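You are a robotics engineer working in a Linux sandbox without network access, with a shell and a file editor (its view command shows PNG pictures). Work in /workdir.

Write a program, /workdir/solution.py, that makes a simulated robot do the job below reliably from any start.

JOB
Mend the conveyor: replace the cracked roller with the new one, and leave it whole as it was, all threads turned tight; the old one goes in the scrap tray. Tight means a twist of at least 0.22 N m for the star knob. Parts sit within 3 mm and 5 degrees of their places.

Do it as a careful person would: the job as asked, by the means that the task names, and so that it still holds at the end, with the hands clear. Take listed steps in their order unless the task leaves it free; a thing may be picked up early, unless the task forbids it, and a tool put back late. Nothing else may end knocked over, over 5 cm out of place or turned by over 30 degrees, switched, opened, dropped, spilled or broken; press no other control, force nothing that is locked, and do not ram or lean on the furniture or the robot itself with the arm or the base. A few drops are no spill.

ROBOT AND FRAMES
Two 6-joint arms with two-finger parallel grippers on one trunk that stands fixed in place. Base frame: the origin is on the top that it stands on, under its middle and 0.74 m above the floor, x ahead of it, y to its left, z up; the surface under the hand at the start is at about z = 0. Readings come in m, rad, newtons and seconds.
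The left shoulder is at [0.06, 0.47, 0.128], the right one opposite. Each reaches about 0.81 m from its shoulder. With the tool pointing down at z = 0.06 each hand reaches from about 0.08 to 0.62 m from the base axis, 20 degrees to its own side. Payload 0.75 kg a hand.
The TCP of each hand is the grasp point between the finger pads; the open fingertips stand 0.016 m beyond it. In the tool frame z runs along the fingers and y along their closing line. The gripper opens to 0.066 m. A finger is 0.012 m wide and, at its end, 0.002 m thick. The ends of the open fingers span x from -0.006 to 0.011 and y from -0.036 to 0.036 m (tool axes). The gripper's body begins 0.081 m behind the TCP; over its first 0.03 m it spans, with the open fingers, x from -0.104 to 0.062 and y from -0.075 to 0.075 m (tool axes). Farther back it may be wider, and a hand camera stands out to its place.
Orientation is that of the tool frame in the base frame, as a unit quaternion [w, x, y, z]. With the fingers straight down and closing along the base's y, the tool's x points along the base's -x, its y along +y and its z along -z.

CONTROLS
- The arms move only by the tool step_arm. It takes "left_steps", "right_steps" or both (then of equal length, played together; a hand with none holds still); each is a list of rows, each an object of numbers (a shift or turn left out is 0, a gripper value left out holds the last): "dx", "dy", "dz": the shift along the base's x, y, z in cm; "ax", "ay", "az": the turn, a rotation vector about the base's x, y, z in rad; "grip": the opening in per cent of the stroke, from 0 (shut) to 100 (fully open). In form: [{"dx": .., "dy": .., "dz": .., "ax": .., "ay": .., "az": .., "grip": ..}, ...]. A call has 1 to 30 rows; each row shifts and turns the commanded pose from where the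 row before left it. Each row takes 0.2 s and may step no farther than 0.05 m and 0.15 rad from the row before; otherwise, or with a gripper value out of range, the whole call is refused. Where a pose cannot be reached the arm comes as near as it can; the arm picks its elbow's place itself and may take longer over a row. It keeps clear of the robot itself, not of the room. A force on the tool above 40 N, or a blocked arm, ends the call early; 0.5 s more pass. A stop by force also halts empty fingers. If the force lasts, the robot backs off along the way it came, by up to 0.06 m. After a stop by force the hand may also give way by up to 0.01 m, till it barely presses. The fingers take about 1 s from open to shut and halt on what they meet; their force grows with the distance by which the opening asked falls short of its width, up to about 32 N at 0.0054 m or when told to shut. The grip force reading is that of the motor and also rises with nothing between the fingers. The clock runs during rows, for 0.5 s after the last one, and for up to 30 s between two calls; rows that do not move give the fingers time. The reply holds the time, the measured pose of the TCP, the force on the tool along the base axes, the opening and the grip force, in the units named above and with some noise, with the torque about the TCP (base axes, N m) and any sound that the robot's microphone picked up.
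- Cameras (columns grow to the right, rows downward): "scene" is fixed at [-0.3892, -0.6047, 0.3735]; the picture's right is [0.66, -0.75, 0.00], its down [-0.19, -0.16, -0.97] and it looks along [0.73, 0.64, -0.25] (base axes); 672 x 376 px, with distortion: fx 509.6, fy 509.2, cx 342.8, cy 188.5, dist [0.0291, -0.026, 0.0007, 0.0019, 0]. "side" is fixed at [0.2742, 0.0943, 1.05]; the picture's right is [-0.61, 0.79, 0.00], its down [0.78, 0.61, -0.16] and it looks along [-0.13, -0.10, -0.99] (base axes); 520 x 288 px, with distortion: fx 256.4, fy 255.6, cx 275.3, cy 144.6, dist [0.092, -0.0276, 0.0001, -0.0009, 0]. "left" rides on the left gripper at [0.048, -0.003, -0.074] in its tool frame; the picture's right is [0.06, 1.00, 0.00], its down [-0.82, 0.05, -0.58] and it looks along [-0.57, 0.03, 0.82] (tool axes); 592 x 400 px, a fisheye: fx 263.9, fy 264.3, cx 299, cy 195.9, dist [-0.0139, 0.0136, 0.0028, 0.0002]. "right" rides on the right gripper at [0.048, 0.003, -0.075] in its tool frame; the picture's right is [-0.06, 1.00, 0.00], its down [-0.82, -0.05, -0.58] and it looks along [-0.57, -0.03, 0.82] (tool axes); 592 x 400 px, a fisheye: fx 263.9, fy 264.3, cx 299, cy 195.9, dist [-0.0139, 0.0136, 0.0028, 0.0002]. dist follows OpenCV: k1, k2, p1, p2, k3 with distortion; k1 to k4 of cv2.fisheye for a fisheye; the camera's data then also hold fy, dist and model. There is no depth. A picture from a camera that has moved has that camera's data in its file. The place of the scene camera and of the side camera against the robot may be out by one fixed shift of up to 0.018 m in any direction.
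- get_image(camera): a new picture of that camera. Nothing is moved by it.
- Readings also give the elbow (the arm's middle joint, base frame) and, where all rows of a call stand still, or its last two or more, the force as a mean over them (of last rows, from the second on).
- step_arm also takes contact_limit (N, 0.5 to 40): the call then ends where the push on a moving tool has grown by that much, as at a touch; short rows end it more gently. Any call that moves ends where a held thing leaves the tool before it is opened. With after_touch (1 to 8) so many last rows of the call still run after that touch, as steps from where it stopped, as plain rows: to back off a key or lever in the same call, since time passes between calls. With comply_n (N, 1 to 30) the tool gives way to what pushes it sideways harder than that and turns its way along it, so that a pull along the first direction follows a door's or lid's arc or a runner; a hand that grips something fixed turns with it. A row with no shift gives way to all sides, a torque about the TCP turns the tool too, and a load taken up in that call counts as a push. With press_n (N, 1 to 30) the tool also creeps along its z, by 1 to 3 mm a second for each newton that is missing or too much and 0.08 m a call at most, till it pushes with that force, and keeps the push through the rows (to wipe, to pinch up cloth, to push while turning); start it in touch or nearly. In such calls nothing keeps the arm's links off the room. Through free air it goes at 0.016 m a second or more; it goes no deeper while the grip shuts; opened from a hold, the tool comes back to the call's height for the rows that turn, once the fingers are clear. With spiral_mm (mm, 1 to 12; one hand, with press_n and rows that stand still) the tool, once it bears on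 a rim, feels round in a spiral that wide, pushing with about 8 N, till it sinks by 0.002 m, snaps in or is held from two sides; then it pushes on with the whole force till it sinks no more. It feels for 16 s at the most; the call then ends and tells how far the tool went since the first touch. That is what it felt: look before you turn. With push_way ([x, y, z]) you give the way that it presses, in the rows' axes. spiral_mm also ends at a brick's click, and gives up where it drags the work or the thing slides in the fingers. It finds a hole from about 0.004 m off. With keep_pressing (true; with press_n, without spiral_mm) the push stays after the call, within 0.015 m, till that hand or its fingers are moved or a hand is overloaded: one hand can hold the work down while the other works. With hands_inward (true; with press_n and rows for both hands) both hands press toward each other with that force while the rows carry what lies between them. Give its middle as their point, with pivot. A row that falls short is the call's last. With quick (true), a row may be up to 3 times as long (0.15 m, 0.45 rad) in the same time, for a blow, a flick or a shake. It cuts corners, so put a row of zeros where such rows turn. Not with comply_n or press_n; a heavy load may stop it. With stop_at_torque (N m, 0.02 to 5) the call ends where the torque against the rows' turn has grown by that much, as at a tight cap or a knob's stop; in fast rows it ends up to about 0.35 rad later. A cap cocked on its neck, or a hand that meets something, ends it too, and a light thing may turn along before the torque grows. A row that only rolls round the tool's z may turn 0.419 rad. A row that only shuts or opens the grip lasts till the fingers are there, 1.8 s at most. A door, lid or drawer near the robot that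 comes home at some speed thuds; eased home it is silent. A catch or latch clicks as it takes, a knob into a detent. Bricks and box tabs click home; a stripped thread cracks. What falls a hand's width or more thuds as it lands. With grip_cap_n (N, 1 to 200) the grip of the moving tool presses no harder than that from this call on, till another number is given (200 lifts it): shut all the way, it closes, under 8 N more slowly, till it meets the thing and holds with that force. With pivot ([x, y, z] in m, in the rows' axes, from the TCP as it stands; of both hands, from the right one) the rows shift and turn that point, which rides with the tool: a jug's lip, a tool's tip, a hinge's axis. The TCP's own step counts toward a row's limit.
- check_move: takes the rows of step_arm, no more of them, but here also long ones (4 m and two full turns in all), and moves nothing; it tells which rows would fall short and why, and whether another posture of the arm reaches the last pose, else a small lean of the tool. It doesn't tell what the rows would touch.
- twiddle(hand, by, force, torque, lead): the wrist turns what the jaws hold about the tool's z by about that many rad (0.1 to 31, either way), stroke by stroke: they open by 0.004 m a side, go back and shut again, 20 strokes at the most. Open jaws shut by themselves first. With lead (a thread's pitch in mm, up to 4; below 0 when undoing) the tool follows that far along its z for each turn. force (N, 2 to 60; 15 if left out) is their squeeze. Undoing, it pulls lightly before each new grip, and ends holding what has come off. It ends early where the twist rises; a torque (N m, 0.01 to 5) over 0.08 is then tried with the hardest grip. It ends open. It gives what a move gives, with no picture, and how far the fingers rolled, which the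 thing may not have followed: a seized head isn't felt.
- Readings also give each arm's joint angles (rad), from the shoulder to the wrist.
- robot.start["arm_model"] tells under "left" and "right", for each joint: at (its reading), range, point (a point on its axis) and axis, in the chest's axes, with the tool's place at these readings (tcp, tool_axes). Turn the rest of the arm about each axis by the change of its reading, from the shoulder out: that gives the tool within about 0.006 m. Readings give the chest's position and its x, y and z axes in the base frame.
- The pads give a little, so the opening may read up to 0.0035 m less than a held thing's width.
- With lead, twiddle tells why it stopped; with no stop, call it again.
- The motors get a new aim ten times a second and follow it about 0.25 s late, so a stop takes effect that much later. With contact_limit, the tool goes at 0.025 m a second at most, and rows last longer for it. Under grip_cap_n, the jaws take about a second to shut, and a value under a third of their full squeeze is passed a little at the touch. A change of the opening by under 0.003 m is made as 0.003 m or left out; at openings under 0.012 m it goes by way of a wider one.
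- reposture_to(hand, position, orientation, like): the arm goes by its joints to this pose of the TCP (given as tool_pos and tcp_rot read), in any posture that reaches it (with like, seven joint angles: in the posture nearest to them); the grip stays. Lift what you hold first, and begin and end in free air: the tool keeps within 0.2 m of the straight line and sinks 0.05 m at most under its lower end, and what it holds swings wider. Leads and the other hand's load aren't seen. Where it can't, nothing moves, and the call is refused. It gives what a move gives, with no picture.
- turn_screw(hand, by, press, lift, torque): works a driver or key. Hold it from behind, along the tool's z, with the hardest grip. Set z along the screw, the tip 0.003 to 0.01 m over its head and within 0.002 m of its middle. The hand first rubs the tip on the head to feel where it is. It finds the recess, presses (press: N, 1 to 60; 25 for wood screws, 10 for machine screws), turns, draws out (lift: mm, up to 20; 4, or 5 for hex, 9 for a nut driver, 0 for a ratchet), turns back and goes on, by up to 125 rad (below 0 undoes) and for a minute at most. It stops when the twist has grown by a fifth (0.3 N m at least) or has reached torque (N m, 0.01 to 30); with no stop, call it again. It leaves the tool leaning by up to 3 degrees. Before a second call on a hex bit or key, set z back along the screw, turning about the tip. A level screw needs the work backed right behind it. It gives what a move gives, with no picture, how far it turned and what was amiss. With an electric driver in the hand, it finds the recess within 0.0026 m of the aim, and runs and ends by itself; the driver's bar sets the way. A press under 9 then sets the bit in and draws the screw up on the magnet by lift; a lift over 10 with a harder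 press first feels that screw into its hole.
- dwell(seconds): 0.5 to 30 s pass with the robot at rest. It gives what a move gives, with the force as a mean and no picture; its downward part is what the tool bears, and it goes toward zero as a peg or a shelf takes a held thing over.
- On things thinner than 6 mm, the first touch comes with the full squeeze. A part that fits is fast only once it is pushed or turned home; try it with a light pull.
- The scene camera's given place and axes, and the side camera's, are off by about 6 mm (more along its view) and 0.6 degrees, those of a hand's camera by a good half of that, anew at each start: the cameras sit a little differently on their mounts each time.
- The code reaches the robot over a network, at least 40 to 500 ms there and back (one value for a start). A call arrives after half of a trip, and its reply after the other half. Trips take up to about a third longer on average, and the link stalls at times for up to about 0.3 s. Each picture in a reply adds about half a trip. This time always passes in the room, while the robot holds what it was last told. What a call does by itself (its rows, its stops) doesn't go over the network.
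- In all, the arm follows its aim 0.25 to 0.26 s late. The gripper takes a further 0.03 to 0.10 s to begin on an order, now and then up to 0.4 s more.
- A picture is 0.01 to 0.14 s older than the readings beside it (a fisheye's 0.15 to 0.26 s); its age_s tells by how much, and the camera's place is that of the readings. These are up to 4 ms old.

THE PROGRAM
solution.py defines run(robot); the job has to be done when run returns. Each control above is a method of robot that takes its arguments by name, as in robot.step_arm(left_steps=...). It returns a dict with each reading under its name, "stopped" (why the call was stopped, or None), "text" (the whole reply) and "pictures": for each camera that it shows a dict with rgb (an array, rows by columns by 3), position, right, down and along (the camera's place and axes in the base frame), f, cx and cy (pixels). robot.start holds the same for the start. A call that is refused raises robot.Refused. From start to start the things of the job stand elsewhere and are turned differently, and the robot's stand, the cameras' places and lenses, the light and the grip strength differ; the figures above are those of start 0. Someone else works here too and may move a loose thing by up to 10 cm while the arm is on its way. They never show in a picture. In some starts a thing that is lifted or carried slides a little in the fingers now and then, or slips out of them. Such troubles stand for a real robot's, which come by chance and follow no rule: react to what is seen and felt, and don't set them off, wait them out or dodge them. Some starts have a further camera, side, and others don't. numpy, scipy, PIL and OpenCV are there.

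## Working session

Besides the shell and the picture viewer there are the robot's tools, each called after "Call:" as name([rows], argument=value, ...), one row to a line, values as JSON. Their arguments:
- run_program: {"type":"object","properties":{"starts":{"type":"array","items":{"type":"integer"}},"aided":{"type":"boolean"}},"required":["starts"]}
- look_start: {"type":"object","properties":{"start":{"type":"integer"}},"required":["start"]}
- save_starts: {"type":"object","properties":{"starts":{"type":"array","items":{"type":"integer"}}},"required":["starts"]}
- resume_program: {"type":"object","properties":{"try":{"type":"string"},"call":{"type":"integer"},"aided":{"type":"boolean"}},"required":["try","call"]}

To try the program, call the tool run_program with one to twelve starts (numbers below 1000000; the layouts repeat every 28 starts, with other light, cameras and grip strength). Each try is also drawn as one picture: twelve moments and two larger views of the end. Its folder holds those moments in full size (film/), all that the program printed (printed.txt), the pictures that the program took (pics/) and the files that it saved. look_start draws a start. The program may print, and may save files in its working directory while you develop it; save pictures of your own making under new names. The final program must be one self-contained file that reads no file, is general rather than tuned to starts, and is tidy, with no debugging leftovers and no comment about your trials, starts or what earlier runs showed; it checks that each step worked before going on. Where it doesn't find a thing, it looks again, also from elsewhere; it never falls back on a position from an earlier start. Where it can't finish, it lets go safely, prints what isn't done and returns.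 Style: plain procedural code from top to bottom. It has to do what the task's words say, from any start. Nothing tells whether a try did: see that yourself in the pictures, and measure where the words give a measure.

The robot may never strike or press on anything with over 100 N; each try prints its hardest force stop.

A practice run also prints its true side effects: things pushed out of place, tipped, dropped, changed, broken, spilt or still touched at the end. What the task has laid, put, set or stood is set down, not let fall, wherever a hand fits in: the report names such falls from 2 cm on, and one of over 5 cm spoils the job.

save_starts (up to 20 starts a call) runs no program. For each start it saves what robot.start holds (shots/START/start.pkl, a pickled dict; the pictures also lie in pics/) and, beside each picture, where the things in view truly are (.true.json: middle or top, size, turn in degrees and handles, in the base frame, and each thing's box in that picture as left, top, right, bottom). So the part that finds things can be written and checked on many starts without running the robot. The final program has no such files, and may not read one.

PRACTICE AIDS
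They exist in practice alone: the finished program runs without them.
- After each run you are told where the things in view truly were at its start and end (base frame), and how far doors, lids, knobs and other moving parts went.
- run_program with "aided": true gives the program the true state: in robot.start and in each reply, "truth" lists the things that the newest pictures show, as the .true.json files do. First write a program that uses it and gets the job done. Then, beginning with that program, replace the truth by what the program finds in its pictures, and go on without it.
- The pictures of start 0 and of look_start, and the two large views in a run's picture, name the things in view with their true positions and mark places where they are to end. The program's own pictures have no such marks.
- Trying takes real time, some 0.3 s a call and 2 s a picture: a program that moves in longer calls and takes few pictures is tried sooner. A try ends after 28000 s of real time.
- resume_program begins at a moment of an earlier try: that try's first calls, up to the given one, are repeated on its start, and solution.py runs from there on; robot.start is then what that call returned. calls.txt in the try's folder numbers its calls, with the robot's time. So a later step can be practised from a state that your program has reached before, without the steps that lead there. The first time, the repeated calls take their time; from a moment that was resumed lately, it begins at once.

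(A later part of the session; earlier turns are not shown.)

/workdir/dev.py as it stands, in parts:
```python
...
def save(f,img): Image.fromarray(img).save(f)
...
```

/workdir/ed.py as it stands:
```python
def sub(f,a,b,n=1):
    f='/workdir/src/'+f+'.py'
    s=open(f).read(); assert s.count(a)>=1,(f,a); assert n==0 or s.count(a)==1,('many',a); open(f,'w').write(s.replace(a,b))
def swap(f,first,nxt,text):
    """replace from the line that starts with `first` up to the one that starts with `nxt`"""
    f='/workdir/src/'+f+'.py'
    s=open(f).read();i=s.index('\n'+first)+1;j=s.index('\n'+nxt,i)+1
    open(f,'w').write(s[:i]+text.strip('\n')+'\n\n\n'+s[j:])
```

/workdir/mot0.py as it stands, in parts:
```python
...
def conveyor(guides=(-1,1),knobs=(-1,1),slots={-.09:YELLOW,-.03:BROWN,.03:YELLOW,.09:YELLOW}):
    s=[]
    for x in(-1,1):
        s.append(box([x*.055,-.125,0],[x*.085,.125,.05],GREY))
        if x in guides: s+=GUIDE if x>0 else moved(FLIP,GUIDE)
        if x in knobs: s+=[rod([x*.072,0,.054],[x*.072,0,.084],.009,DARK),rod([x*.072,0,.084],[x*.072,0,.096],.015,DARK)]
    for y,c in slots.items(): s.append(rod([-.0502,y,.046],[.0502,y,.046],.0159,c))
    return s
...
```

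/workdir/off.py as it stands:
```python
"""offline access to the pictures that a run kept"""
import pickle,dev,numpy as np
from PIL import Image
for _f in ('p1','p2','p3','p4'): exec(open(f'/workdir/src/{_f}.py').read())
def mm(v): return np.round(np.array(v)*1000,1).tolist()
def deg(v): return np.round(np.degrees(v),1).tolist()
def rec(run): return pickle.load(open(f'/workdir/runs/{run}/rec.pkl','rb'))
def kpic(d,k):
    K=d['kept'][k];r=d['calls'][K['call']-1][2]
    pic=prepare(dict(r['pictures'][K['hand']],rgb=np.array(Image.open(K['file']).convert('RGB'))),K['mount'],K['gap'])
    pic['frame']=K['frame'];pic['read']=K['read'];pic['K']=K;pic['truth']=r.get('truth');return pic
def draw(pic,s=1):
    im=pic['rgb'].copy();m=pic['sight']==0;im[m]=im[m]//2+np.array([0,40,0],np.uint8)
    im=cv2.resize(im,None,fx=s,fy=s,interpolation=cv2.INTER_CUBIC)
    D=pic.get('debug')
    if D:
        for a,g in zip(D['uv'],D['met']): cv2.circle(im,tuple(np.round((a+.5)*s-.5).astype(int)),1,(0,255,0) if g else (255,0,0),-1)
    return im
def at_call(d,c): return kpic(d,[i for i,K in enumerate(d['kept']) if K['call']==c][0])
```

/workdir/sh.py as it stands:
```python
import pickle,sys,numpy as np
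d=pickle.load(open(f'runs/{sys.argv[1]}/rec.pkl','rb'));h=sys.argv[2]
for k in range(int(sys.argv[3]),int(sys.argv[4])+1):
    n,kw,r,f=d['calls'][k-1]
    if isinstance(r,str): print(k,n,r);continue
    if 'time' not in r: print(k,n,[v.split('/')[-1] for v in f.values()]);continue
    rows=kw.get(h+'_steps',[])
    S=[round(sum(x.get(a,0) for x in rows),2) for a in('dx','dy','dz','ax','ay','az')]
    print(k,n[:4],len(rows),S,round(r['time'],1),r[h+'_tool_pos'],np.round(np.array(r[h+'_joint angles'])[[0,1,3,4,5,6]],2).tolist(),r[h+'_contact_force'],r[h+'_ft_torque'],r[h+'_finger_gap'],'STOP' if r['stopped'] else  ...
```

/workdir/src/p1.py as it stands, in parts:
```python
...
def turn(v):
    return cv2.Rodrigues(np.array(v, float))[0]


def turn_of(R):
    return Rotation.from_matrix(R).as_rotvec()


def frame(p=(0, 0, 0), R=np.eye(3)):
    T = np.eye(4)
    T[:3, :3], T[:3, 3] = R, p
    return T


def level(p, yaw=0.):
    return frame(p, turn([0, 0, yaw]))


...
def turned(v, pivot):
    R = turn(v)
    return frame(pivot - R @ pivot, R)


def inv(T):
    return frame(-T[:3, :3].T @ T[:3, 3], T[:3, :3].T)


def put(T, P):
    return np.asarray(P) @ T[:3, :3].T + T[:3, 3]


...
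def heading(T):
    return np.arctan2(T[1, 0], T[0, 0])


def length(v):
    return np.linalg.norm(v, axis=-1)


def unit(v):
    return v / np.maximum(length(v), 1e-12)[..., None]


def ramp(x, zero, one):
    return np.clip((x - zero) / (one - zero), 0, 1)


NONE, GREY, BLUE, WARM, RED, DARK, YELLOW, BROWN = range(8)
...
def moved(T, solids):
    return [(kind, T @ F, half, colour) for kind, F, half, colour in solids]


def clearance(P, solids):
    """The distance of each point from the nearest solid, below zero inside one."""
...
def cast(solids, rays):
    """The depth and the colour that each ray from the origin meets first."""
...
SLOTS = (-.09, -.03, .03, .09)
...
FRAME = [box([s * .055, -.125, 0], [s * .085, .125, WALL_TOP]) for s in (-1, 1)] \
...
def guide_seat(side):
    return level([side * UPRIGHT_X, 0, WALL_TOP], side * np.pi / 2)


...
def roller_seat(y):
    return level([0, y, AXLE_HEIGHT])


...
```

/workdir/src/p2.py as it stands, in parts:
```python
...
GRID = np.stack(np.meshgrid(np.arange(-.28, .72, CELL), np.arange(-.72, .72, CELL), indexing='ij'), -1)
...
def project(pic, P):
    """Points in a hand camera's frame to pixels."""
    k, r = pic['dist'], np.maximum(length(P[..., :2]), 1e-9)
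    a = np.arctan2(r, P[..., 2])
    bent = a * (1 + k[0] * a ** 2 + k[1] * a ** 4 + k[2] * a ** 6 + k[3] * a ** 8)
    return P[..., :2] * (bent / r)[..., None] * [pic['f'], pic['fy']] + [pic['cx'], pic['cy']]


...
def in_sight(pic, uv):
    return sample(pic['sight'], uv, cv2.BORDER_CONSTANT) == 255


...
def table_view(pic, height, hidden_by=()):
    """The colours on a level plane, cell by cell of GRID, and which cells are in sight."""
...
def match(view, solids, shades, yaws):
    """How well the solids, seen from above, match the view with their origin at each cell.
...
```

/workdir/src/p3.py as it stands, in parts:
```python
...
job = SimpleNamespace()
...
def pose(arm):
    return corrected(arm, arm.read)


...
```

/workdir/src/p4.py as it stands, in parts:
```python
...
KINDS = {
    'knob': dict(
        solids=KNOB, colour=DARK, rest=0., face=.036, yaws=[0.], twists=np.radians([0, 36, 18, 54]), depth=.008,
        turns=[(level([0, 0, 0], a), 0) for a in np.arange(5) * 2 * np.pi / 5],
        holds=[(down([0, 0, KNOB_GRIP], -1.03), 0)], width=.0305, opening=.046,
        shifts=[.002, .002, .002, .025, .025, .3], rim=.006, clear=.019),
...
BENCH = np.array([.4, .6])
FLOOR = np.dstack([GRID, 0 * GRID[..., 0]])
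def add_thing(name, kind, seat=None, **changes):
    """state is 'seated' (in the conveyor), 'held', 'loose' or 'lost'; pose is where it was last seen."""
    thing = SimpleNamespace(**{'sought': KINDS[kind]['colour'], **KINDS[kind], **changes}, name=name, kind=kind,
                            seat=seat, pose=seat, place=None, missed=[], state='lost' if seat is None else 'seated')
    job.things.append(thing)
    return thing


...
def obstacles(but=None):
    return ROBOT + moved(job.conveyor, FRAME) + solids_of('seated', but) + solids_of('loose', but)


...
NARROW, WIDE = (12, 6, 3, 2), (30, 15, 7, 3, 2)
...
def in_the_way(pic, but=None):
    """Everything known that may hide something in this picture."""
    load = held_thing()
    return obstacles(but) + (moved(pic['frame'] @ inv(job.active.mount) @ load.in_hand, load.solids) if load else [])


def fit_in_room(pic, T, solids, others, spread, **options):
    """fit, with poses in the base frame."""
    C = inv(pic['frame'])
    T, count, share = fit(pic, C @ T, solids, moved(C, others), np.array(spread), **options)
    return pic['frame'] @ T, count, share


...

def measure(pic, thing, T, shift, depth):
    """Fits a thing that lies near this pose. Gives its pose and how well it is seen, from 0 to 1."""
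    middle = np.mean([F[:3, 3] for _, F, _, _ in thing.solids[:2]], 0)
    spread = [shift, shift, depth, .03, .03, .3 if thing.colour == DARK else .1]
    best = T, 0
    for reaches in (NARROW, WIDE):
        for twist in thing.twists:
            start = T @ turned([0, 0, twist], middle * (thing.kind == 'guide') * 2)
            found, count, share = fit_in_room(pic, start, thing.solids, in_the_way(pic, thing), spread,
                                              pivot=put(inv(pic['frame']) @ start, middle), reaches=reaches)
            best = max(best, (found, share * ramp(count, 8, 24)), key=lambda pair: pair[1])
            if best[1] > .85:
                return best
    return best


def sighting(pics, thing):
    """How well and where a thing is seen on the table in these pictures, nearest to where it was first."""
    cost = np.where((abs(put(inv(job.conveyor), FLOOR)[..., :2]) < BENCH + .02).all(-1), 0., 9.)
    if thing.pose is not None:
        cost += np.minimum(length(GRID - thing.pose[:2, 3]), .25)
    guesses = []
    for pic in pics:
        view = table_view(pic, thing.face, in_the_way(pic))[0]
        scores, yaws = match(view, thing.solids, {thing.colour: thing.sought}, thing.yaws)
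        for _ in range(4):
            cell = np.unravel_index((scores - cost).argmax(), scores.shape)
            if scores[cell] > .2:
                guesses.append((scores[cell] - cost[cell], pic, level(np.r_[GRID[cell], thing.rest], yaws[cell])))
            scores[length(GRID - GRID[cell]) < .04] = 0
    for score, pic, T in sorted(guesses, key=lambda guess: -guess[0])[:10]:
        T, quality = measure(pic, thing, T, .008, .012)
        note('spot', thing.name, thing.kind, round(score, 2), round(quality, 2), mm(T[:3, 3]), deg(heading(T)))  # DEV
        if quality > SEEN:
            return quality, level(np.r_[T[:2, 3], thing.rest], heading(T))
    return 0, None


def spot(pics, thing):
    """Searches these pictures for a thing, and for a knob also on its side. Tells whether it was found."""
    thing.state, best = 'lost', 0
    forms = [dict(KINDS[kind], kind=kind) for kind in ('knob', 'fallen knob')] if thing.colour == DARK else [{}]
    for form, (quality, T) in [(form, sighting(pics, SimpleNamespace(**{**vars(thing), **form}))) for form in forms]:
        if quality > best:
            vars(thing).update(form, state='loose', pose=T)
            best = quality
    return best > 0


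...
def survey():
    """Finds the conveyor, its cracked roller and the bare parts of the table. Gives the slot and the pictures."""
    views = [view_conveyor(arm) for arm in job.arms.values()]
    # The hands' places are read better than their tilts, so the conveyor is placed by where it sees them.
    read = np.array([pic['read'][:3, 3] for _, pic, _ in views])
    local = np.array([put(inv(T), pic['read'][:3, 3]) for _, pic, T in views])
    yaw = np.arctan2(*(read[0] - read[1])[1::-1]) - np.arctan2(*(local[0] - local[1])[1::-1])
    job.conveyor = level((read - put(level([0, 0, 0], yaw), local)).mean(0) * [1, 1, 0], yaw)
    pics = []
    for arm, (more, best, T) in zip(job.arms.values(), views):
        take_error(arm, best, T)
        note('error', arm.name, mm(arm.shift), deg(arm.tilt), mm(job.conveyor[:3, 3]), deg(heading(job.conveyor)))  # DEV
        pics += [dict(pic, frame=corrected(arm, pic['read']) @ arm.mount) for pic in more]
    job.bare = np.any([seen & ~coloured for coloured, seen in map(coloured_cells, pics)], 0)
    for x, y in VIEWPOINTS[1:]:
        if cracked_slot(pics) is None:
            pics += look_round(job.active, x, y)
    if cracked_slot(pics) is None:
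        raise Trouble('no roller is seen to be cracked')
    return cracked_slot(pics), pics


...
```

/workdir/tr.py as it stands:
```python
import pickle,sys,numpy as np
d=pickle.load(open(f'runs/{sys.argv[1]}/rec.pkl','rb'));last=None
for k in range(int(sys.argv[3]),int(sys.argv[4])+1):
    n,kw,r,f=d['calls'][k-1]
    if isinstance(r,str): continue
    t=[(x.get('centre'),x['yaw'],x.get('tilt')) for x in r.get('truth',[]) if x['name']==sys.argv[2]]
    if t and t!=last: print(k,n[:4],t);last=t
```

```bash
cd /workdir && awk '$1>=78 && $1<=95' runs/027_start0/o.txt | cut -c1-170; echo; awk '$1>=146 && $1<=153' runs/027_start0/o.txt | cut -c1-170; echo;  awk '$1>=161 && $1<=190' runs/027_start9/o.txt | cut -c1-170; echo; awk '$1>=162 && $1<=169' runs/027_start3/o.txt | cut -c1-170; echo;  awk '$1>=110' runs/027_start24/o.txt | grep -E "TROUBLE|INJECT| spot .* (0\.[4-9][0-9]*|1.0) \[|STOP.*(force|blocked)|laid|PLACE|look |held|SHORT|seat" | cut -c1-150 | head -30
```

```text
81 166.4   settle [0.8, 1.4, 2.5] [0.4, -0.0, 0.0] 2
83 171.0 turned -5.58 rise 0.9 [-1.8, -0.9, 43.7] gap 30.8 twist -0.06 lag -13.0 [-0.5 -0.4  9.8]
85 176.1   settle [0.2, -0.4, -1.1] [-0.2, -0.1, -0.1] 1
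87 180.6 turned -5.57 rise 1.8 [-0.7, 1.1, 49.2] gap 31.0 twist -0.04 lag -13.0 [3.2 4.8 0.2]
91 188.2   settle [-1.0, -0.6, -5.2] [-0.5, 0.4, 0.1] 2
91 188.2 TROUBLE the fingers do not get round the far knob
91 188.2 ===== take_off far knob
95 192.8 travel right cost 0.0 [[306.3, -23.4, 158.5], [305.2, -23.9, 146.0]]

146 295.1 look near knob 0.97 [0.6, 0.4, -0.0] [0.6, -0.8, -0.2] False
146 295.1 choose 3 of 6 cost 0.084 room -0.4 stretch 365.0 lean [-23.0, -15.0]
148 297.8   settle [0.1, 0.3, 0.1] [-0.1, -0.1, -0.2] 2
149 299.6 STOP stopped in row 5 (right hand): the force on the tool changed by as much as was asked; the commanded pose now l [-0.3  0.9  1.6] 0.01
153 303.5   settle [-7.6, -7.0, -11.3] [-1.8, 1.0, 1.1] 2
153 303.5 TROUBLE the fingers do not get round the near knob
153 303.5 ===== again near knob

161 294.3 look far knob 0.88 [-2.2, 0.2, -2.8] [0.3, 1.2, 0.1] False
161 294.3 choose 4 of 6 cost 0.027 room 2.9 stretch 335.5 lean [35.0, -11.7]
164 297.9 STOP stopped in row 2 (right hand): the force on the tool passed its limit at 40 N (the readings are from after the [-1.4 -1.9  6.8] 0.14
165 298.7   settle [-0.9, -7.0, -13.4] [-1.1, 1.0, -1.4] 2
166 300.2 STOP stopped in row 3 (right hand): the force on the tool passed its limit at 42 N (the readings are from after the [-2.1 -1.1  6.3] 0.12
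168 302.1 STOP stopped in row 3 (right hand): the force on the tool passed its limit at 55 N (the readings are from after the [-1.4 -1.2  6.1] 0.07
169 302.9   settle [11.1, -17.3, -35.2] [-0.8, 1.9, -4.3] 0
169 302.9 TROUBLE the fingers do not get round the far knob
169 302.9 ===== again far knob
172 306.8 choose 3 of 6 cost 0.035 room 4.5 stretch 350.1 lean [26.1, -8.7]
173 307.6 travel right cost 0.0 [[334.3, -226.8, 90.0], [341.8, -231.2, 98.1]]
177 310.9 locate right 132 0.95 [2.8, -5.6, -0.2] [-0.4, 1.2, -0.3] at [15.3, -161.7, 93.1] roll 1.7
177 310.9 look far knob 0.92 [2.4, 1.0, 0.2] [0.2, 0.4, -0.4] True
178 312.2 choose 3 of 6 cost 0.03 room 5.6 stretch 352.5 lean [26.0, -8.9]
179 313.0 travel right cost 0.0 [[343.4, -231.5, 92.7], [362.4, -236.1, 90.0]]
182 315.1 look far knob 0.86 [0.6, -0.4, -1.2] [0.3, 1.1, -0.0] False
182 315.1 choose 3 of 6 cost 0.03 room 5.8 stretch 352.5 lean [26.0, -8.9]
183 316.7   settle [-1.3, -0.3, -0.3] [-0.1, -0.2, 0.0] 1
187 321.7   settle [0.8, -1.1, -0.8] [0.1, -0.1, -0.2] 2
188 322.8 grasped far knob 30.6 33.0
189 324.4 choose 4 of 5 cost 0.047 room 26.9 stretch 404.4 lean [-15.3, 43.4]
190 325.2 travel right cost 0.0 [[385.2, -244.8, 90.0], [410.8, -272.0, 97.0]]

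162 336.3 held far knob 34 0.77 [3.0, -0.3, 2.4] [48.6, 0.4, -53.6] is [-20.4, -0.3, 37.3]
164 341.3   lower 11.5 [0.4, 0.4, 11.9] [-0.5  0.7  1.7]
165 342.5   lower 7.5 [0.6, 0.3, 7.5] [-0.3  1.8  0.9]
166 343.7   lower 3.5 [0.4, -0.1, 3.7] [-0.3  2.3  5.6]
167 344.8   lower -0.5 [0.0, -0.1, 3.2] [-1.3  0.7 14.8]
167 344.8 laid far knob 3.2
169 347.8 TROUBLE the far knob had to be stood up first
169 347.8 ===== again far knob

125 288.6 held far knob 41 0.95 [0.8, -0.9, 0.1] [0.3, -0.3, -32.6] is [0.7, -1.2, 45.1]
126 293.9 INJECT drop 214.6
127 295.2 TROUBLE the far knob has left the fingers
132 303.3 spot far knob knob 0.5 0.43 [276.5, 301.5, -2.3] 31.1
132 303.3 spot far knob fallen knob 0.54 0.45 [283.5, 307.2, -6.6] -76.3
132 303.3 spot far knob fallen knob 0.22 0.75 [226.6, 69.3, 8.0] -0.1
136 316.2 look near knob 0.11 [-0.4, 1.8, -3.1] [-0.0, -0.1, 10.2] True
140 327.9 spot near knob fallen knob 0.64 0.51 [224.1, 40.2, -0.5] 58.7
144 342.6 spot near knob knob 0.81 0.53 [226.7, 26.5, 0.3] 2.3
144 342.6 spot near knob fallen knob 0.57 0.43 [345.5, 36.8, 3.7] 177.0
144 342.6 spot near knob fallen knob 0.34 0.53 [342.5, 106.1, 6.1] -176.9
154 368.8 spot near knob knob 0.35 0.45 [286.8, 303.3, -1.1] 3.8
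154 368.8 spot near knob fallen knob 0.34 0.54 [293.2, 313.1, 1.7] -81.1
154 368.8 spot near knob fallen knob 0.32 0.56 [291.7, 315.0, 2.8] 92.6
157 388.5 look near knob 0.01 [2.0, 0.9, -1.4] [-0.0, 0.0, -0.0] True
157 388.5 spot near knob fallen knob 0.21 0.45 [270.5, 282.7, -13.5] 103.5
160 397.7 spot near knob fallen knob 0.59 0.44 [285.7, 309.0, -1.1] -69.8
163 408.5 spot near knob fallen knob 0.68 0.52 [283.5, 317.8, -1.5] 107.4
167 423.1 spot near knob fallen knob 0.65 0.46 [281.7, 320.0, -3.3] 109.7
167 423.1 spot near knob fallen knob 0.29 0.53 [298.7, 188.5, -3.2] 165.4
174 438.6 spot near knob knob 0.55 0.63 [289.1, 310.4, 3.4] 8.9
174 438.6 spot near knob fallen knob 0.6 0.5 [295.9, 327.3, 4.6] 89.8
174 438.6 spot near knob fallen knob 0.57 0.59 [294.4, 323.8, 2.8] 91.9
177 445.8 look near knob 0.12 [-7.0, 2.2, -2.3] [-0.1, -0.1, 22.2] True
177 445.8 spot near knob fallen knob 0.59 0.78 [268.2, 312.2, 1.4] 107.0
181 455.7 look near knob 0.89 [4.2, -0.6, 1.5] [0.5, 0.1, -1.4] True
187 462.8 look near knob 0.75 [-2.1, -0.0, -0.2] [0.4, 0.1, 0.3] True
198 481.0 held near knob 48 0.79 [-1.7, 0.1, 0.5] [-0.3, 0.5, 0.1] is [-24.3, 0.1, 36.4]
202 488.8 laid near knob 6.6
204 492.1 TROUBLE the near knob had to be stood up first
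```

```bash
cd /workdir && cat > t24.py <<'E'
exec(open('off.py').read())
import sys
ims=[]
for a in sys.argv[1:]:
    run,c=a.split(':');d=rec(run)
    im=at_call(d,int(c))['rgb'].copy();cv2.putText(im,a,(5,390),0,.6,(255,255,0));ims.append(im)
while len(ims)%3: ims.append(ims[0]*0)
Image.fromarray(np.vstack([np.hstack(ims[i:i+3]) for i in range(0,len(ims),3)])).save('v/m.png')
E
python3 t24.py 027_start24:132 027_start24:136 027_start24:144 027_start0:146 027_start9:161 027_start3:162; python3 tr.py 027_start24 'star knob' 120 146; python3 sh.py 027_start0 right 86 92
```

```text
120 step [([0.402, 0.08, 0.102], -13.0, 1), ([0.211, 0.034, 0.015], -122.0, 82)]
121 repo [([0.402, 0.079, 0.1], -13.0, 1), ([0.211, 0.034, 0.015], -122.0, 82)]
122 step [([0.403, 0.078, 0.127], -13.0, 1), ([0.211, 0.034, 0.015], -122.0, 82)]
123 step [([0.256, 0.274, 0.126], -38.0, 1), ([0.211, 0.034, 0.015], -122.0, 82)]
124 step [([0.258, 0.274, 0.074], -38.0, 0), ([0.211, 0.034, 0.015], -122.0, 82)]
126 step [([0.258, 0.286, 0.042], -37.0, 32), ([0.211, 0.034, 0.015], -122.0, 82)]
127 step [([0.271, 0.305, 0.014], 13.0, 82), ([0.211, 0.034, 0.015], -122.0, 82)]
86 step 1 [0, 0, 0, 0, 0, 0] 177.2 [0.3056, -0.0275, 0.1043] [1.06, 0.59, 1.11, 0.02, 1.48, 2.79] [1.4, 4.7, -0.2] [-0.09, -0.03, 0.03] 0.031  
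87 step 14 [0.0, 0.0, 0.0, 0.07, -0.05, 5.59] 180.6 [0.3056, -0.0272, 0.1053] [1.06, 0.59, 1.12, 0.02, 1.47, -2.79] [3.2, 4.8, 0.2] [0.09, 0.08, -0.04] 0.031  
88 step 17 [-0.11, 0.23, -0.11, -0.1, 0.03, -5.6] 185.0 [0.3063, -0.0255, 0.1093] [1.06, 0.59, 1.1, 0.02, 1.48, 2.79] [0.4, 2.4, 0.2] [0.0, 0.05, 0.02] 0.0459  
89 step 3 [0.13, -0.31, -1.53, -0.03, 0.01, 0.0] 186.2 [0.307, -0.0278, 0.1027] [1.06, 0.59, 1.12, 0.02, 1.47, 2.79] [0.0, -0.3, 2.1] [-0.06, 0.06, 0.01] 0.0459  
90 step 2 [-0.07, 0.36, 1.36, 0.02, -0.01, 0.01] 187.2 [0.3068, -0.0289, 0.1022] [1.06, 0.59, 1.12, 0.01, 1.48, 2.79] [-1.0, -1.4, -0.9] [0.05, 0.04, -0.02] 0.0459  
91 step 2 [-0.06, 0.06, 0.91, 0.02, -0.01, 0.0] 188.2 [0.3073, -0.0277, 0.1091] [1.06, 0.58, 1.11, 0.01, 1.48, 2.79] [3.1, 4.7, 0.1] [-0.12, 0.1, 0.0] 0.0459  
92 step 2 [0.1, -0.18, -0.78, -0.01, 0.01, -0.0] 189.3 [0.307, -0.0278, 0.1094] [1.06, 0.58, 1.11, 0.01, 1.48, 2.79] [-0.3, -0.4, 0.1] [-0.03, 0.02, -0.03] 0.058  
```

View /workdir/v/m.png

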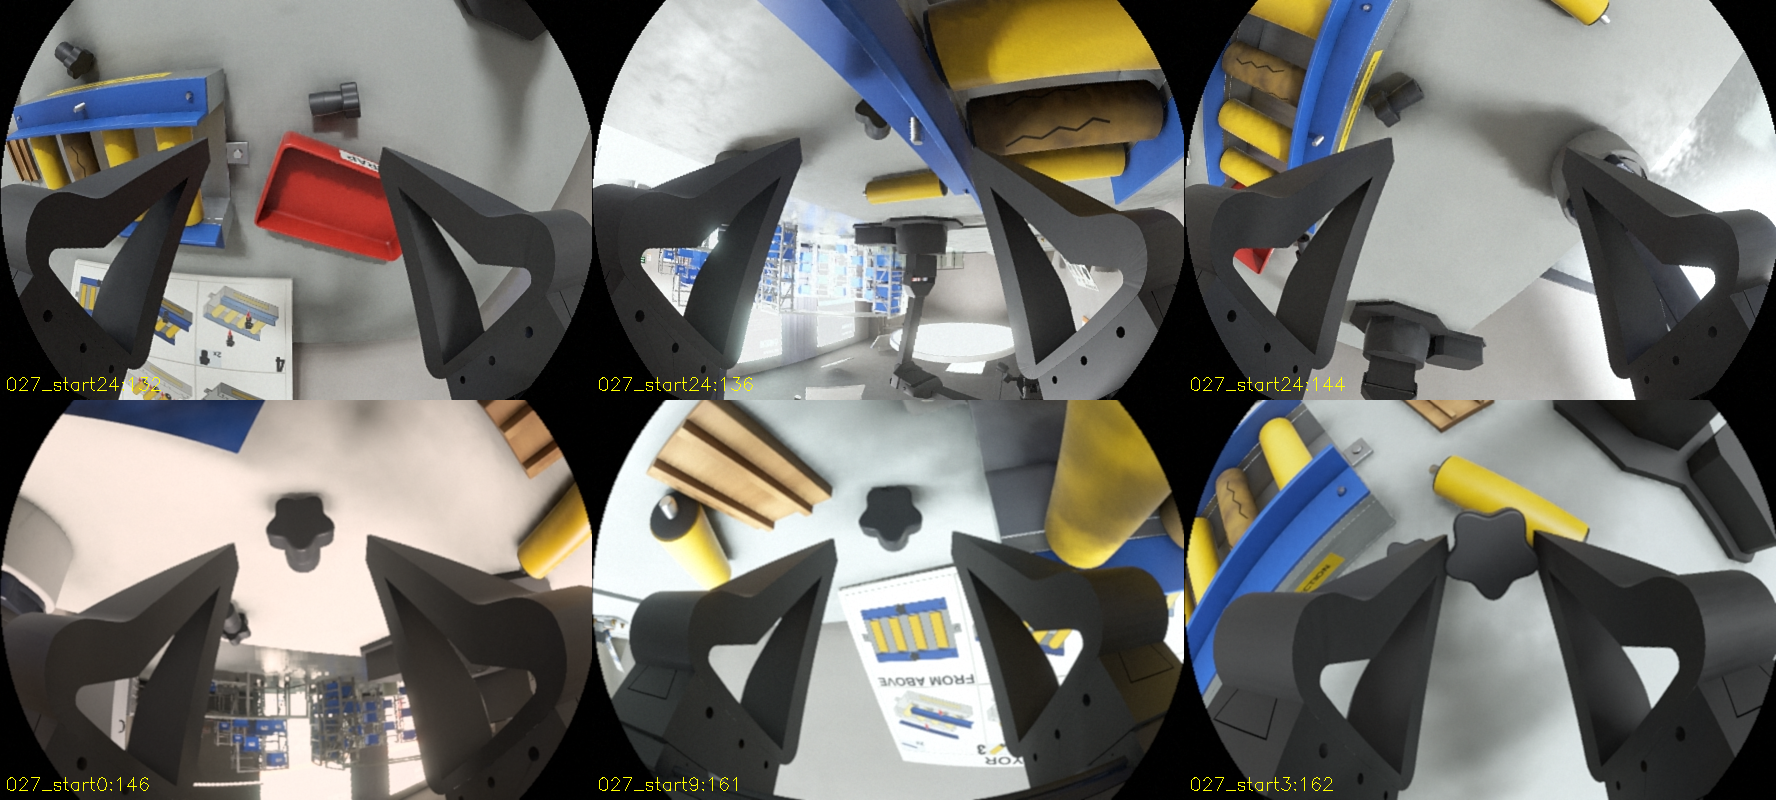

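```bash
cd /workdir && cat > t25.py <<'E'
exec(open('off.py').read())
def note(*a): print(*a)
d=rec('027_start24');ims=[]
job.conveyor=level([.33,.08,0]);job.things=[];job.active=None
for c,xy in ((132,(.28,.305)),(144,(.22,.034)),(163,(.28,.31))):
    pic=at_call(d,c)
    t=add_thing('k','knob');t.pose=level([*xy,0]);vars(t).update(KINDS['fallen knob'])
    view=table_view(pic,t.face,in_the_way(pic))[0]
    sc,yaws=match(view,t.solids,{DARK:DARK},t.yaws);sc[length(GRID-xy)>.05]=0
    cell=np.unravel_index(sc.argmax(),sc.shape)
    T,q=measure(pic,t,level(np.r_[GRID[cell],0],yaws[cell]),.008,.012);print(sc[cell],q,mm(T[:3,3]),deg(turn_of(T[:3,:3])))
    fit_in_room(pic,T,t.solids,in_the_way(pic),[.001]*3+[.01]*3,reaches=(3,2))
    u=project(pic,put(inv(pic['frame']),T[:3,3]));s=6
    pic['rgb']=(255*(pic['rgb']/255.)**.6).astype(np.uint8)
    im=draw(pic,s);ims.append(cv2.getRectSubPix(im,(500,500),tuple(u*s)))
Image.fromarray(np.hstack(ims)).save('v/m.png')
E
python3 t25.py
```

```text
0.57482916 0.4461538461538462 [283.5, 307.2, -6.6] [0.0, 0.1, -76.3]
0.8024013 0.7666666666666667 [224.8, 42.9, -0.6] [0.0, 0.0, 61.2]
0.6820335 0.515625 [283.5, 317.8, -1.5] [-0.0, 0.1, 107.4]
```

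View /workdir/v/m.png

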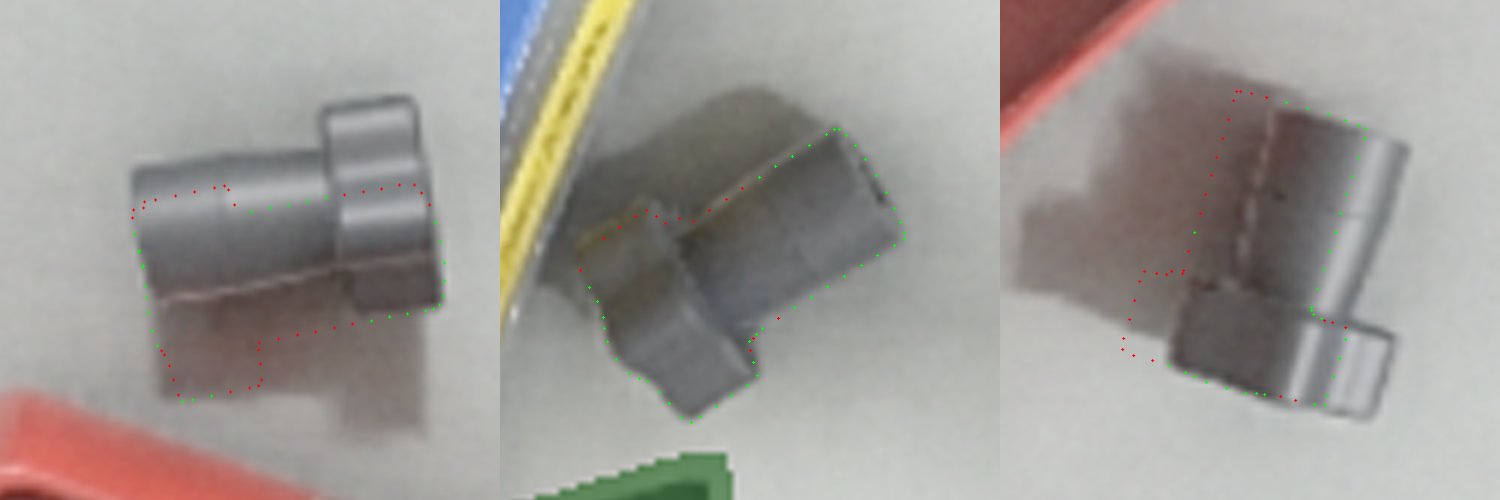

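```bash
cd /workdir && cat > e.py <<'E'
from ed import *
swap('p4','def measure(','def spot(','''
def measure(pic, thing, T, shift, depth):
    """Fits a thing that lies near this pose. Gives its pose and how well it is seen, from 0 to 1."""
    middle = np.mean([F[:3, 3] for _, F, _, _ in thing.solids[:2]], 0)
    spread = [shift, shift, depth, .03, .03, .3 if thing.colour == DARK else .1]
    starts, best, others = [(T, NARROW), (T, WIDE)], (T, 0), in_the_way(pic, thing)
    if thing.colour == DARK:
        # A knob's shadow is as dark as the knob, so its fit also starts to each side.
        starts += [(T @ frame(shift * turn([0, 0, a])[0]), NARROW[1:]) for a in np.radians(range(0, 360, 45))]
    for near, reaches in starts:
        for twist in thing.twists:
            start = near @ turned([0, 0, twist], middle * (thing.kind == 'guide') * 2)
            found, count, share = fit_in_room(pic, start, thing.solids, others, spread,
                                              pivot=put(inv(pic['frame']) @ start, middle), reaches=reaches)
            best = max(best, (found, share * ramp(count, 8, 24)), key=lambda pair: pair[1])
            if best[1] > .85:
                return best
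    return best


def sighting(pics, thing):
    """The merit and the pose of the best match for a thing on the table; those near its last place count for more."""
    cost = np.where((abs(put(inv(job.conveyor), FLOOR)[..., :2]) < BENCH + .02).all(-1), 0., 9.)
    cost[clearance(FLOOR + [0, 0, .01], moved(job.conveyor, FRAME)) < .005] = 9
    if thing.pose is not None:
        cost += np.minimum(length(GRID - thing.pose[:2, 3]), .25)
    guesses = []
    for pic in pics:
        view = table_view(pic, thing.face, in_the_way(pic))[0]
        scores, yaws = match(view, thing.solids, {thing.colour: thing.sought}, thing.yaws)
        for _ in range(4):
            cell = np.unravel_index((scores - cost).argmax(), scores.shape)
            if scores[cell] > .25:
                guesses.append((scores[cell] - cost[cell], pic, level(np.r_[GRID[cell], thing.rest], yaws[cell])))
            scores[length(GRID - GRID[cell]) < .04] = 0
    for score, pic, T in sorted(guesses, key=lambda guess: -guess[0])[:6]:
        T, quality = measure(pic, thing, T, .008, .012)
        note('spot', thing.name, thing.kind, round(score, 2), round(quality, 2), mm(T[:3, 3]), deg(heading(T)))  # DEV
        if quality > thing.plain:
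            return quality + score / 2, level(np.r_[T[:2, 3], thing.rest], heading(T))
    return 0, None
''')
sub('p4',"{'sought': KINDS[kind]['colour'], **KINDS[kind], **changes}","{'sought': KINDS[kind]['colour'], 'plain': .55, **KINDS[kind], **changes}")
sub('p4','''    for form, (quality, T) in [(form, sighting(pics, SimpleNamespace(**{**vars(thing), **form}))) for form in forms]:
        if quality > best:
            vars(thing).update(form, state='loose', pose=T)
            best = quality
''','''    for form, (merit, T) in [(form, sighting(pics, SimpleNamespace(**{**vars(thing), **form}))) for form in forms]:
        if merit > best:
            vars(thing).update(form, state='loose', pose=T)
            best = merit
''')
E
python3 e.py; cat > t26.py <<'E'
exec(open('off.py').read())
import sys,time
from multiprocessing import Pool
L=[]
def note(*a): L.append(a)
def one(a):
    run,k=a;d=D[run];pic=kpic(d,k);c=pic['K']['call']
    tr={}
    for cc in d['calls'][:c]:
        if isinstance(cc[2],dict) and cc[2].get('truth'):
            for n in set(x['name'] for x in cc[2]['truth']): tr[n]=[x for x in cc[2]['truth'] if x['name']==n]
    if pic['K']['gap']<.04: return ''
    C=np.array(tr['cracked roller'][0]['centre'])+[0,.03,-.046] if run[:3]=='027' else np.array(d['C'])
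    job.conveyor=level(C*[1,1,0]);job.things=[];job.active=None
    if run[:3]=='027':
        for s in (-1,1): add_thing('g','guide',job.conveyor@guide_seat(s))
        for y in SLOTS: add_thing('r','roller',job.conveyor@roller_seat(y))
    out=''
    for x in tr['star knob']:
        p=np.array(x['centre'])
        if p[2]>.025: continue
        P=put(inv(pic['frame']),p);uv=project(pic,P[None])
        if length(P)>.33 or not in_sight(pic,uv+np.array([[0,0],[15,0],[-15,0],[0,15],[0,-15]])).all() or cast(moved(inv(pic['frame']),obstacles()),unit(P[None]))[0][0]<length(P): continue
        t=add_thing('k','knob');t.pose=level(p*[1,1,0]+[.015,.01,0]);L.clear();t0=time.time()
        ok=spot([pic],t);job.things.pop()
        out+=f"{run} {c} dist {length(P):.2f} tilt {x.get('tilt')} yaw {x['yaw']} -> {ok} {t.kind} {mm(t.pose[:2,3]-p[:2])} {deg(heading(t.pose))} {[(l[2][0],float(l[3]),float(l[4])) for l in L][:5]} {time.time()-t0:.1f}\n"
    return out
D={r:rec(r) for r in sys.argv[1:]}
jobs=[(r,k) for r in D for k in range(6,min(len(D[r]['kept']),50))]
with Pool(6) as p: print(''.join(p.map(one,jobs)))
E
nproc; python3 t26.py 027_start24 027_start0 027_start8 | cut -c5-190
```

```text
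2
start24 75 dist 0.24 tilt 82 yaw -122.0 -> False knob [15.0, 10.0] 0.0 [('k', 0.67, 0.45), ('k', 0.24, 0.47), ('k', 0.23, 0.26), ('k', 0.23, 0.12), ('f', 0.65, 0.35)] 38.0
start24 79 dist 0.24 tilt 82 yaw -122.0 -> True fallen knob [8.4, 6.9] 59.3 [('k', 0.71, 0.57), ('f', 0.71, 0.7)] 12.5
start24 132 dist 0.23 tilt 82 yaw 13.0 -> False knob [15.0, 10.0] 0.0 [('k', 0.58, 0.44), ('k', 0.53, 0.43), ('k', 0.26, 0.41), ('k', 0.16, 0.19), ('f', 0.57, 0.49)] 31.2
start24 132 dist 0.33 tilt 82 yaw -122.0 -> False knob [15.0, 10.0] 0.0 [('k', 0.79, 0.44), ('k', 0.29, 0.43), ('k', 0.22, 0.19), ('k', 0.22, 0.05), ('f', 0.76, 0.25)] 37.0
start24 136 dist 0.19 tilt 82 yaw -122.0 -> False knob [15.0, 10.0] 0.0 [('k', 0.47, 0.05), ('k', 0.2, 0.0), ('f', 0.53, 0.19), ('f', 0.17, 0.0)] 16.4
start24 140 dist 0.23 tilt 82 yaw -122.0 -> False knob [15.0, 10.0] 0.0 [('k', 0.63, 0.25), ('k', 0.3, 0.19), ('k', 0.25, 0.39), ('k', 0.22, 0.04), ('f', 0.66, 0.53)] 42.6
start24 144 dist 0.24 tilt 82 yaw -122.0 -> True fallen knob [13.8, 8.9] 61.2 [('k', 0.72, 0.51), ('k', 0.31, 0.02), ('k', 0.23, 0.01), ('k', 0.22, 0.03), ('f', 0.79, 0.77)] 32.0
start24 147 dist 0.23 tilt 82 yaw -122.0 -> False knob [15.0, 10.0] 0.0 [('k', 0.66, 0.29), ('k', 0.35, 0.06), ('k', 0.32, 0.07), ('k', 0.27, 0.05), ('f', 0.69, 0.15)] 43.6
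start24 157 dist 0.19 tilt 82 yaw 13.0 -> True fallen knob [-1.9, -1.7] 105.9 [('k', 0.66, 0.08), ('f', 0.66, 0.79)] 12.7
start24 160 dist 0.23 tilt 82 yaw 13.0 -> False knob [15.0, 10.0] 0.0 [('k', 0.58, 0.38), ('k', 0.54, 0.0), ('k', 0.21, 0.39), ('k', 0.14, 0.0), ('f', 0.59, 0.48)] 37.2
start24 163 dist 0.24 tilt 82 yaw 13.0 -> False knob [15.0, 10.0] 0.0 [('k', 0.63, 0.46), ('k', 0.16, 0.0), ('k', 0.11, 0.0), ('f', 0.68, 0.54), ('f', 0.2, 0.28)] 31.3
start24 167 dist 0.24 tilt 82 yaw 13.0 -> False knob [15.0, 10.0] 0.0 [('k', 0.65, 0.45), ('k', 0.33, 0.04), ('k', 0.26, 0.0), ('k', 0.25, 0.2), ('f', 0.65, 0.47)] 44.0
start24 177 dist 0.19 tilt 82 yaw 13.0 -> True fallen knob [3.2, 11.9] 108.4 [('k', 0.56, 0.43), ('k', 0.25, 0.0), ('k', 0.21, 0.0), ('k', 0.2, 0.02), ('f', 0.59, 0.75)] 27.4
start24 181 dist 0.19 tilt 82 yaw 13.0 -> False knob [15.0, 10.0] 0.0 [('k', 0.74, 0.11), ('k', 0.26, 0.12), ('k', 0.18, 0.0), ('f', 0.74, 0.52), ('f', 0.33, 0.02)] 30.4
start24 187 dist 0.15 tilt 82 yaw 13.0 -> True fallen knob [0.9, 7.5] 105.5 [('k', 0.83, 0.17), ('k', 0.29, 0.0), ('f', 0.89, 0.73)] 20.6
start24 211 dist 0.19 tilt 0 yaw -74.0 -> True knob [11.8, 10.1] 71.1 [('k', 0.61, 0.1), ('k', 0.31, 0.1), ('k', 0.29, 0.8), ('f', 0.65, 0.46), ('f', 0.32, 0.16)] 35.2
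start24 211 dist 0.19 tilt 82 yaw -122.0 -> True knob [-9.2, -24.0] 71.2 [('k', 0.64, 0.12), ('k', 0.28, 0.1), ('k', 0.26, 0.8), ('f', 0.68, 0.46), ('f', 0.29, 0.16)] 37.2
start24 215 dist 0.16 tilt 0 yaw -74.0 -> True knob [2.9, 9.2] 69.9 [('k', 0.62, 0.12), ('k', 0.31, 0.0), ('k', 0.29, 0.0), ('k', 0.26, 0.82), ('f', 0.54, 0.58)] 32.3
start24 215 dist 0.16 tilt 82 yaw -122.0 -> True knob [-18.1, -24.8] 69.9 [('k', 0.64, 0.12), ('k', 0.28, 0.0), ('k', 0.26, 0.0), ('k', 0.22, 0.82), ('f', 0.57, 0.58)] 32.3
start24 239 dist 0.20 tilt 0 yaw -72.0 -> False knob [15.0, 10.0] 0.0 [('k', 0.92, 0.14), ('k', 0.43, 0.15), ('k', 0.39, 0.12), ('k', 0.35, 0.18), ('f', 0.92, 0.3)] 43.7
start24 239 dist 0.19 tilt 82 yaw -122.0 -> False knob [15.0, 10.0] 0.0 [('k', 0.92, 0.14), ('k', 0.42, 0.12), ('k', 0.4, 0.15), ('k', 0.38, 0.18), ('f', 0.9, 0.3)] 41.7
start24 244 dist 0.23 tilt 0 yaw -72.0 -> False knob [15.0, 10.0] 0.0 [('k', 0.54, 0.28), ('k', 0.28, 0.05), ('k', 0.23, 0.03), ('k', 0.21, 0.19), ('f', 0.58, 0.42)] 41.5
start24 244 dist 0.23 tilt 82 yaw -122.0 -> False knob [15.0, 10.0] 0.0 [('k', 0.54, 0.28), ('k', 0.24, 0.05), ('k', 0.24, 0.15), ('k', 0.22, 0.19), ('f', 0.6, 0.42)] 43.9
start24 248 dist 0.22 tilt 0 yaw -72.0 -> True knob [9.0, 0.1] 0.9 [('k', 0.67, 0.41), ('k', 0.39, 0.06), ('k', 0.28, 0.05), ('k', 0.27, 0.68), ('f', 0.67, 0.15)] 32.0
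start24 248 dist 0.23 tilt 82 yaw -122.0 -> True fallen knob [11.3, 4.8] 60.4 [('k', 0.68, 0.41), ('k', 0.42, 0.06), ('k', 0.29, 0.05), ('k', 0.24, 0.0), ('f', 0.68, 0.56)] 11.6
start24 251 dist 0.25 tilt 0 yaw -72.0 -> True knob [8.8, 3.9] 0.9 [('k', 0.6, 0.23), ('k', 0.54, 0.93), ('f', 0.63, 0.15), ('f', 0.55, 0.39), ('f', 0.39, 0.47)] 22.6
start24 251 dist 0.24 tilt 82 yaw -122.0 -> True knob [-4.2, -32.1] 0.9 [('k', 0.64, 0.23), ('k', 0.51, 0.93), ('f', 0.66, 0.15), ('f', 0.51, 0.39), ('f', 0.4, 0.32)] 23.4
start24 279 dist 0.23 tilt 0 yaw -72.0 -> False knob [15.0, 10.0] 0.0 [('k', 0.6, 0.31), ('k', 0.26, 0.08), ('k', 0.25, 0.12), ('k', 0.2, 0.16), ('f', 0.63, 0.15)] 43.5
start24 279 dist 0.24 tilt 82 yaw -122.0 -> True knob [-7.4, -35.3] 71.0 [('k', 0.61, 0.25), ('k', 0.31, 0.71), ('f', 0.64, 0.15), ('f', 0.34, 0.44), ('f', 0.24, 0.18)] 28.2
start24 283 dist 0.23 tilt 0 yaw -72.0 -> False knob [15.0, 10.0] 0.0 [('k', 0.68, 0.32), ('k', 0.38, 0.12), ('k', 0.32, 0.16), ('k', 0.3, 0.07), ('f', 0.68, 0.22)] 41.4
start24 283 dist 0.24 tilt 82 yaw -122.0 -> False knob [15.0, 10.0] 0.0 [('k', 0.69, 0.32), ('k', 0.41, 0.12), ('k', 0.33, 0.16), ('k', 0.28, 0.07), ('f', 0.69, 0.45)] 42.5
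start24 286 dist 0.23 tilt 0 yaw -72.0 -> True knob [7.8, 2.7] 1.1 [('k', 0.62, 0.41), ('k', 0.41, 0.13), ('k', 0.37, 0.86), ('f', 0.65, 0.35), ('f', 0.41, 0.36)] 19.8
start24 286 dist 0.23 tilt 82 yaw -122.0 -> True knob [-5.1, -33.1] 1.1 [('k', 0.66, 0.4), ('k', 0.37, 0.13), ('k', 0.35, 0.07), ('k', 0.34, 0.86), ('f', 0.66, 0.35)] 12.6
start0 70 dist 0.24 tilt 82 yaw 111.0 -> True fallen knob [11.4, -2.6] 31.9 [('k', 0.75, 0.37), ('k', 0.25, 0.0), ('k', 0.11, 0.0), ('k', 0.11, 0.05), ('f', 0.76, 0.84)] 34.1
start0 137 dist 0.23 tilt 82 yaw 34.0 -> True fallen knob [154.8, -3.9] 31.5 [('k', 0.54, 0.43), ('k', 0.53, 0.47), ('k', 0.23, 0.04), ('k', 0.17, 0.0), ('f', 0.56, 0.98)] 25.1
start0 137 dist 0.27 tilt 82 yaw 111.0 -> True fallen knob [18.8, -3.9] 31.5 [('k', 0.66, 0.43), ('k', 0.41, 0.47), ('k', 0.23, 0.04), ('k', 0.18, 0.0), ('f', 0.68, 0.98)] 27.4
start0 141 dist 0.29 tilt 82 yaw 34.0 -> True fallen knob [144.1, 1.0] 33.3 [('k', 0.7, 0.07), ('k', 0.33, 0.05), ('k', 0.15, 0.0), ('f', 0.65, 0.95)] 23.1
start0 141 dist 0.18 tilt 82 yaw 111.0 -> True fallen knob [8.1, 1.0] 33.3 [('k', 0.84, 0.07), ('k', 0.31, 0.11), ('k', 0.25, 0.0), ('f', 0.78, 0.95)] 22.9
start0 146 dist 0.14 tilt 82 yaw 111.0 -> True fallen knob [8.8, 1.6] 33.1 [('k', 0.77, 0.14), ('k', 0.21, 0.02), ('f', 0.81, 0.97)] 16.4
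start0 161 dist 0.18 tilt 82 yaw 111.0 -> True fallen knob [6.4, -1.3] 32.4 [('k', 0.62, 0.23), ('k', 0.35, 0.05), ('k', 0.32, 0.09), ('k', 0.31, 0.0), ('f', 0.65, 0.83)] 29.7
start0 166 dist 0.14 tilt 82 yaw 111.0 -> True fallen knob [6.0, -2.3] 33.6 [('k', 0.55, 0.25), ('k', 0.38, 0.02), ('k', 0.31, 0.01), ('k', 0.29, 0.0), ('f', 0.6, 0.82)] 32.8
start0 191 dist 0.23 tilt 82 yaw 34.0 -> True knob [105.9, 2.5] -1.4 [('k', 0.6, 0.16), ('k', 0.51, 0.95), ('f', 0.59, 0.91)] 6.9
start0 191 dist 0.19 tilt 0 yaw -145.0 -> True knob [11.9, -6.5] -1.4 [('k', 0.59, 0.95), ('f', 0.51, 0.93)] 1.8
start0 195 dist 0.20 tilt 82 yaw 34.0 -> True knob [104.0, 2.5] -1.9 [('k', 0.86, 0.96), ('f', 0.69, 0.1), ('f', 0.59, 0.3), ('f', 0.25, 0.11), ('f', 0.22, 0.0)] 16.3
start0 195 dist 0.15 tilt 0 yaw -145.0 -> True knob [10.0, -6.5] -1.9 [('k', 0.93, 0.96), ('f', 0.76, 0.1), ('f', 0.51, 0.3), ('f', 0.31, 0.0), ('f', 0.18, 0.11)] 14.9
start0 216 dist 0.17 tilt 82 yaw 34.0 -> True fallen knob [15.2, -3.4] -147.0 [('k', 0.69, 0.25), ('k', 0.55, 0.18), ('f', 0.7, 1.0)] 14.9
start0 222 dist 0.13 tilt 82 yaw 34.0 -> True fallen knob [13.6, -3.5] -147.2 [('k', 0.62, 0.15), ('k', 0.3, 0.0), ('k', 0.18, 0.0), ('k', 0.16, 0.0), ('f', 0.67, 0.97)] 29.6
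start0 246 dist 0.18 tilt 0 yaw -1.0 -> True knob [10.8, -6.9] -1.4 [('k', 0.56, 0.91), ('f', 0.48, 0.05), ('f', 0.41, 0.09), ('f', 0.37, 0.25), ('f', 0.22, 0.24)] 15.2
start0 246 dist 0.18 tilt 0 yaw -142.0 -> True knob [12.3, -7.1] 1.8 [('k', 0.54, 0.98), ('f', 0.44, 0.09), ('f', 0.44, 0.05), ('f', 0.34, 0.25), ('f', 0.24, 0.24)] 14.5
start0 250 dist 0.15 tilt 0 yaw -1.0 -> True knob [9.0, -4.8] 70.1 [('k', 0.49, 0.86), ('f', 0.48, 0.08), ('f', 0.4, 0.05), ('f', 0.39, 0.24), ('f', 0.06, 0.2)] 16.2
start0 250 dist 0.14 tilt 0 yaw -142.0 -> True knob [10.4, -5.1] 2.1 [('k', 0.51, 0.93), ('f', 0.43, 0.08), ('f', 0.43, 0.05), ('f', 0.37, 0.24), ('f', 0.08, 0.2)] 15.5
start8 74 dist 0.24 tilt 82 yaw 44.0 -> True fallen knob [6.0, -3.3] -50.2 [('k', 0.63, 0.52), ('k', 0.14, 0.01), ('k', 0.12, 0.0), ('f', 0.66, 0.82)] 26.8
start8 126 dist 0.23 tilt 0 yaw -41.0 -> True knob [-2.3, 2.5] 28.1 [('k', 0.43, 0.96), ('f', 0.37, 0.41), ('f', 0.31, 0.57)] 8.8
start8 130 dist 0.19 tilt 82 yaw 44.0 -> True fallen knob [6.7, -6.2] -48.8 [('k', 0.59, 0.09), ('k', 0.26, 0.0), ('k', 0.17, 0.02), ('f', 0.67, 0.86)] 19.9
start8 136 dist 0.15 tilt 82 yaw 44.0 -> True fallen knob [8.6, -6.4] -48.9 [('k', 0.56, 0.07), ('k', 0.25, 0.0), ('f', 0.73, 0.6)] 10.6
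start8 161 dist 0.19 tilt 0 yaw 143.0 -> True knob [7.5, 2.4] -2.2 [('k', 0.4, 0.91), ('f', 0.38, 0.32), ('f', 0.24, 0.25), ('f', 0.21, 0.11)] 11.3
start8 165 dist 0.15 tilt 0 yaw 143.0 -> True knob [7.1, 3.2] -2.2 [('k', 0.43, 0.96), ('f', 0.42, 0.03), ('f', 0.27, 0.07), ('f', 0.15, 0.19)] 10.9
start8 187 dist 0.18 tilt 0 yaw -41.0 -> True knob [-0.3, 4.1] 30.0 [('k', 0.38, 0.87), ('f', 0.39, 0.09), ('f', 0.22, 0.08), ('f', 0.17, 0.09), ('f', 0.17, 0.27)] 14.3
start8 191 dist 0.15 tilt 0 yaw -41.0 -> True knob [1.8, 3.7] 29.9 [('k', 0.41, 0.89), ('f', 0.41, 0.08), ('f', 0.27, 0.03), ('f', 0.21, 0.09)] 8.8
```

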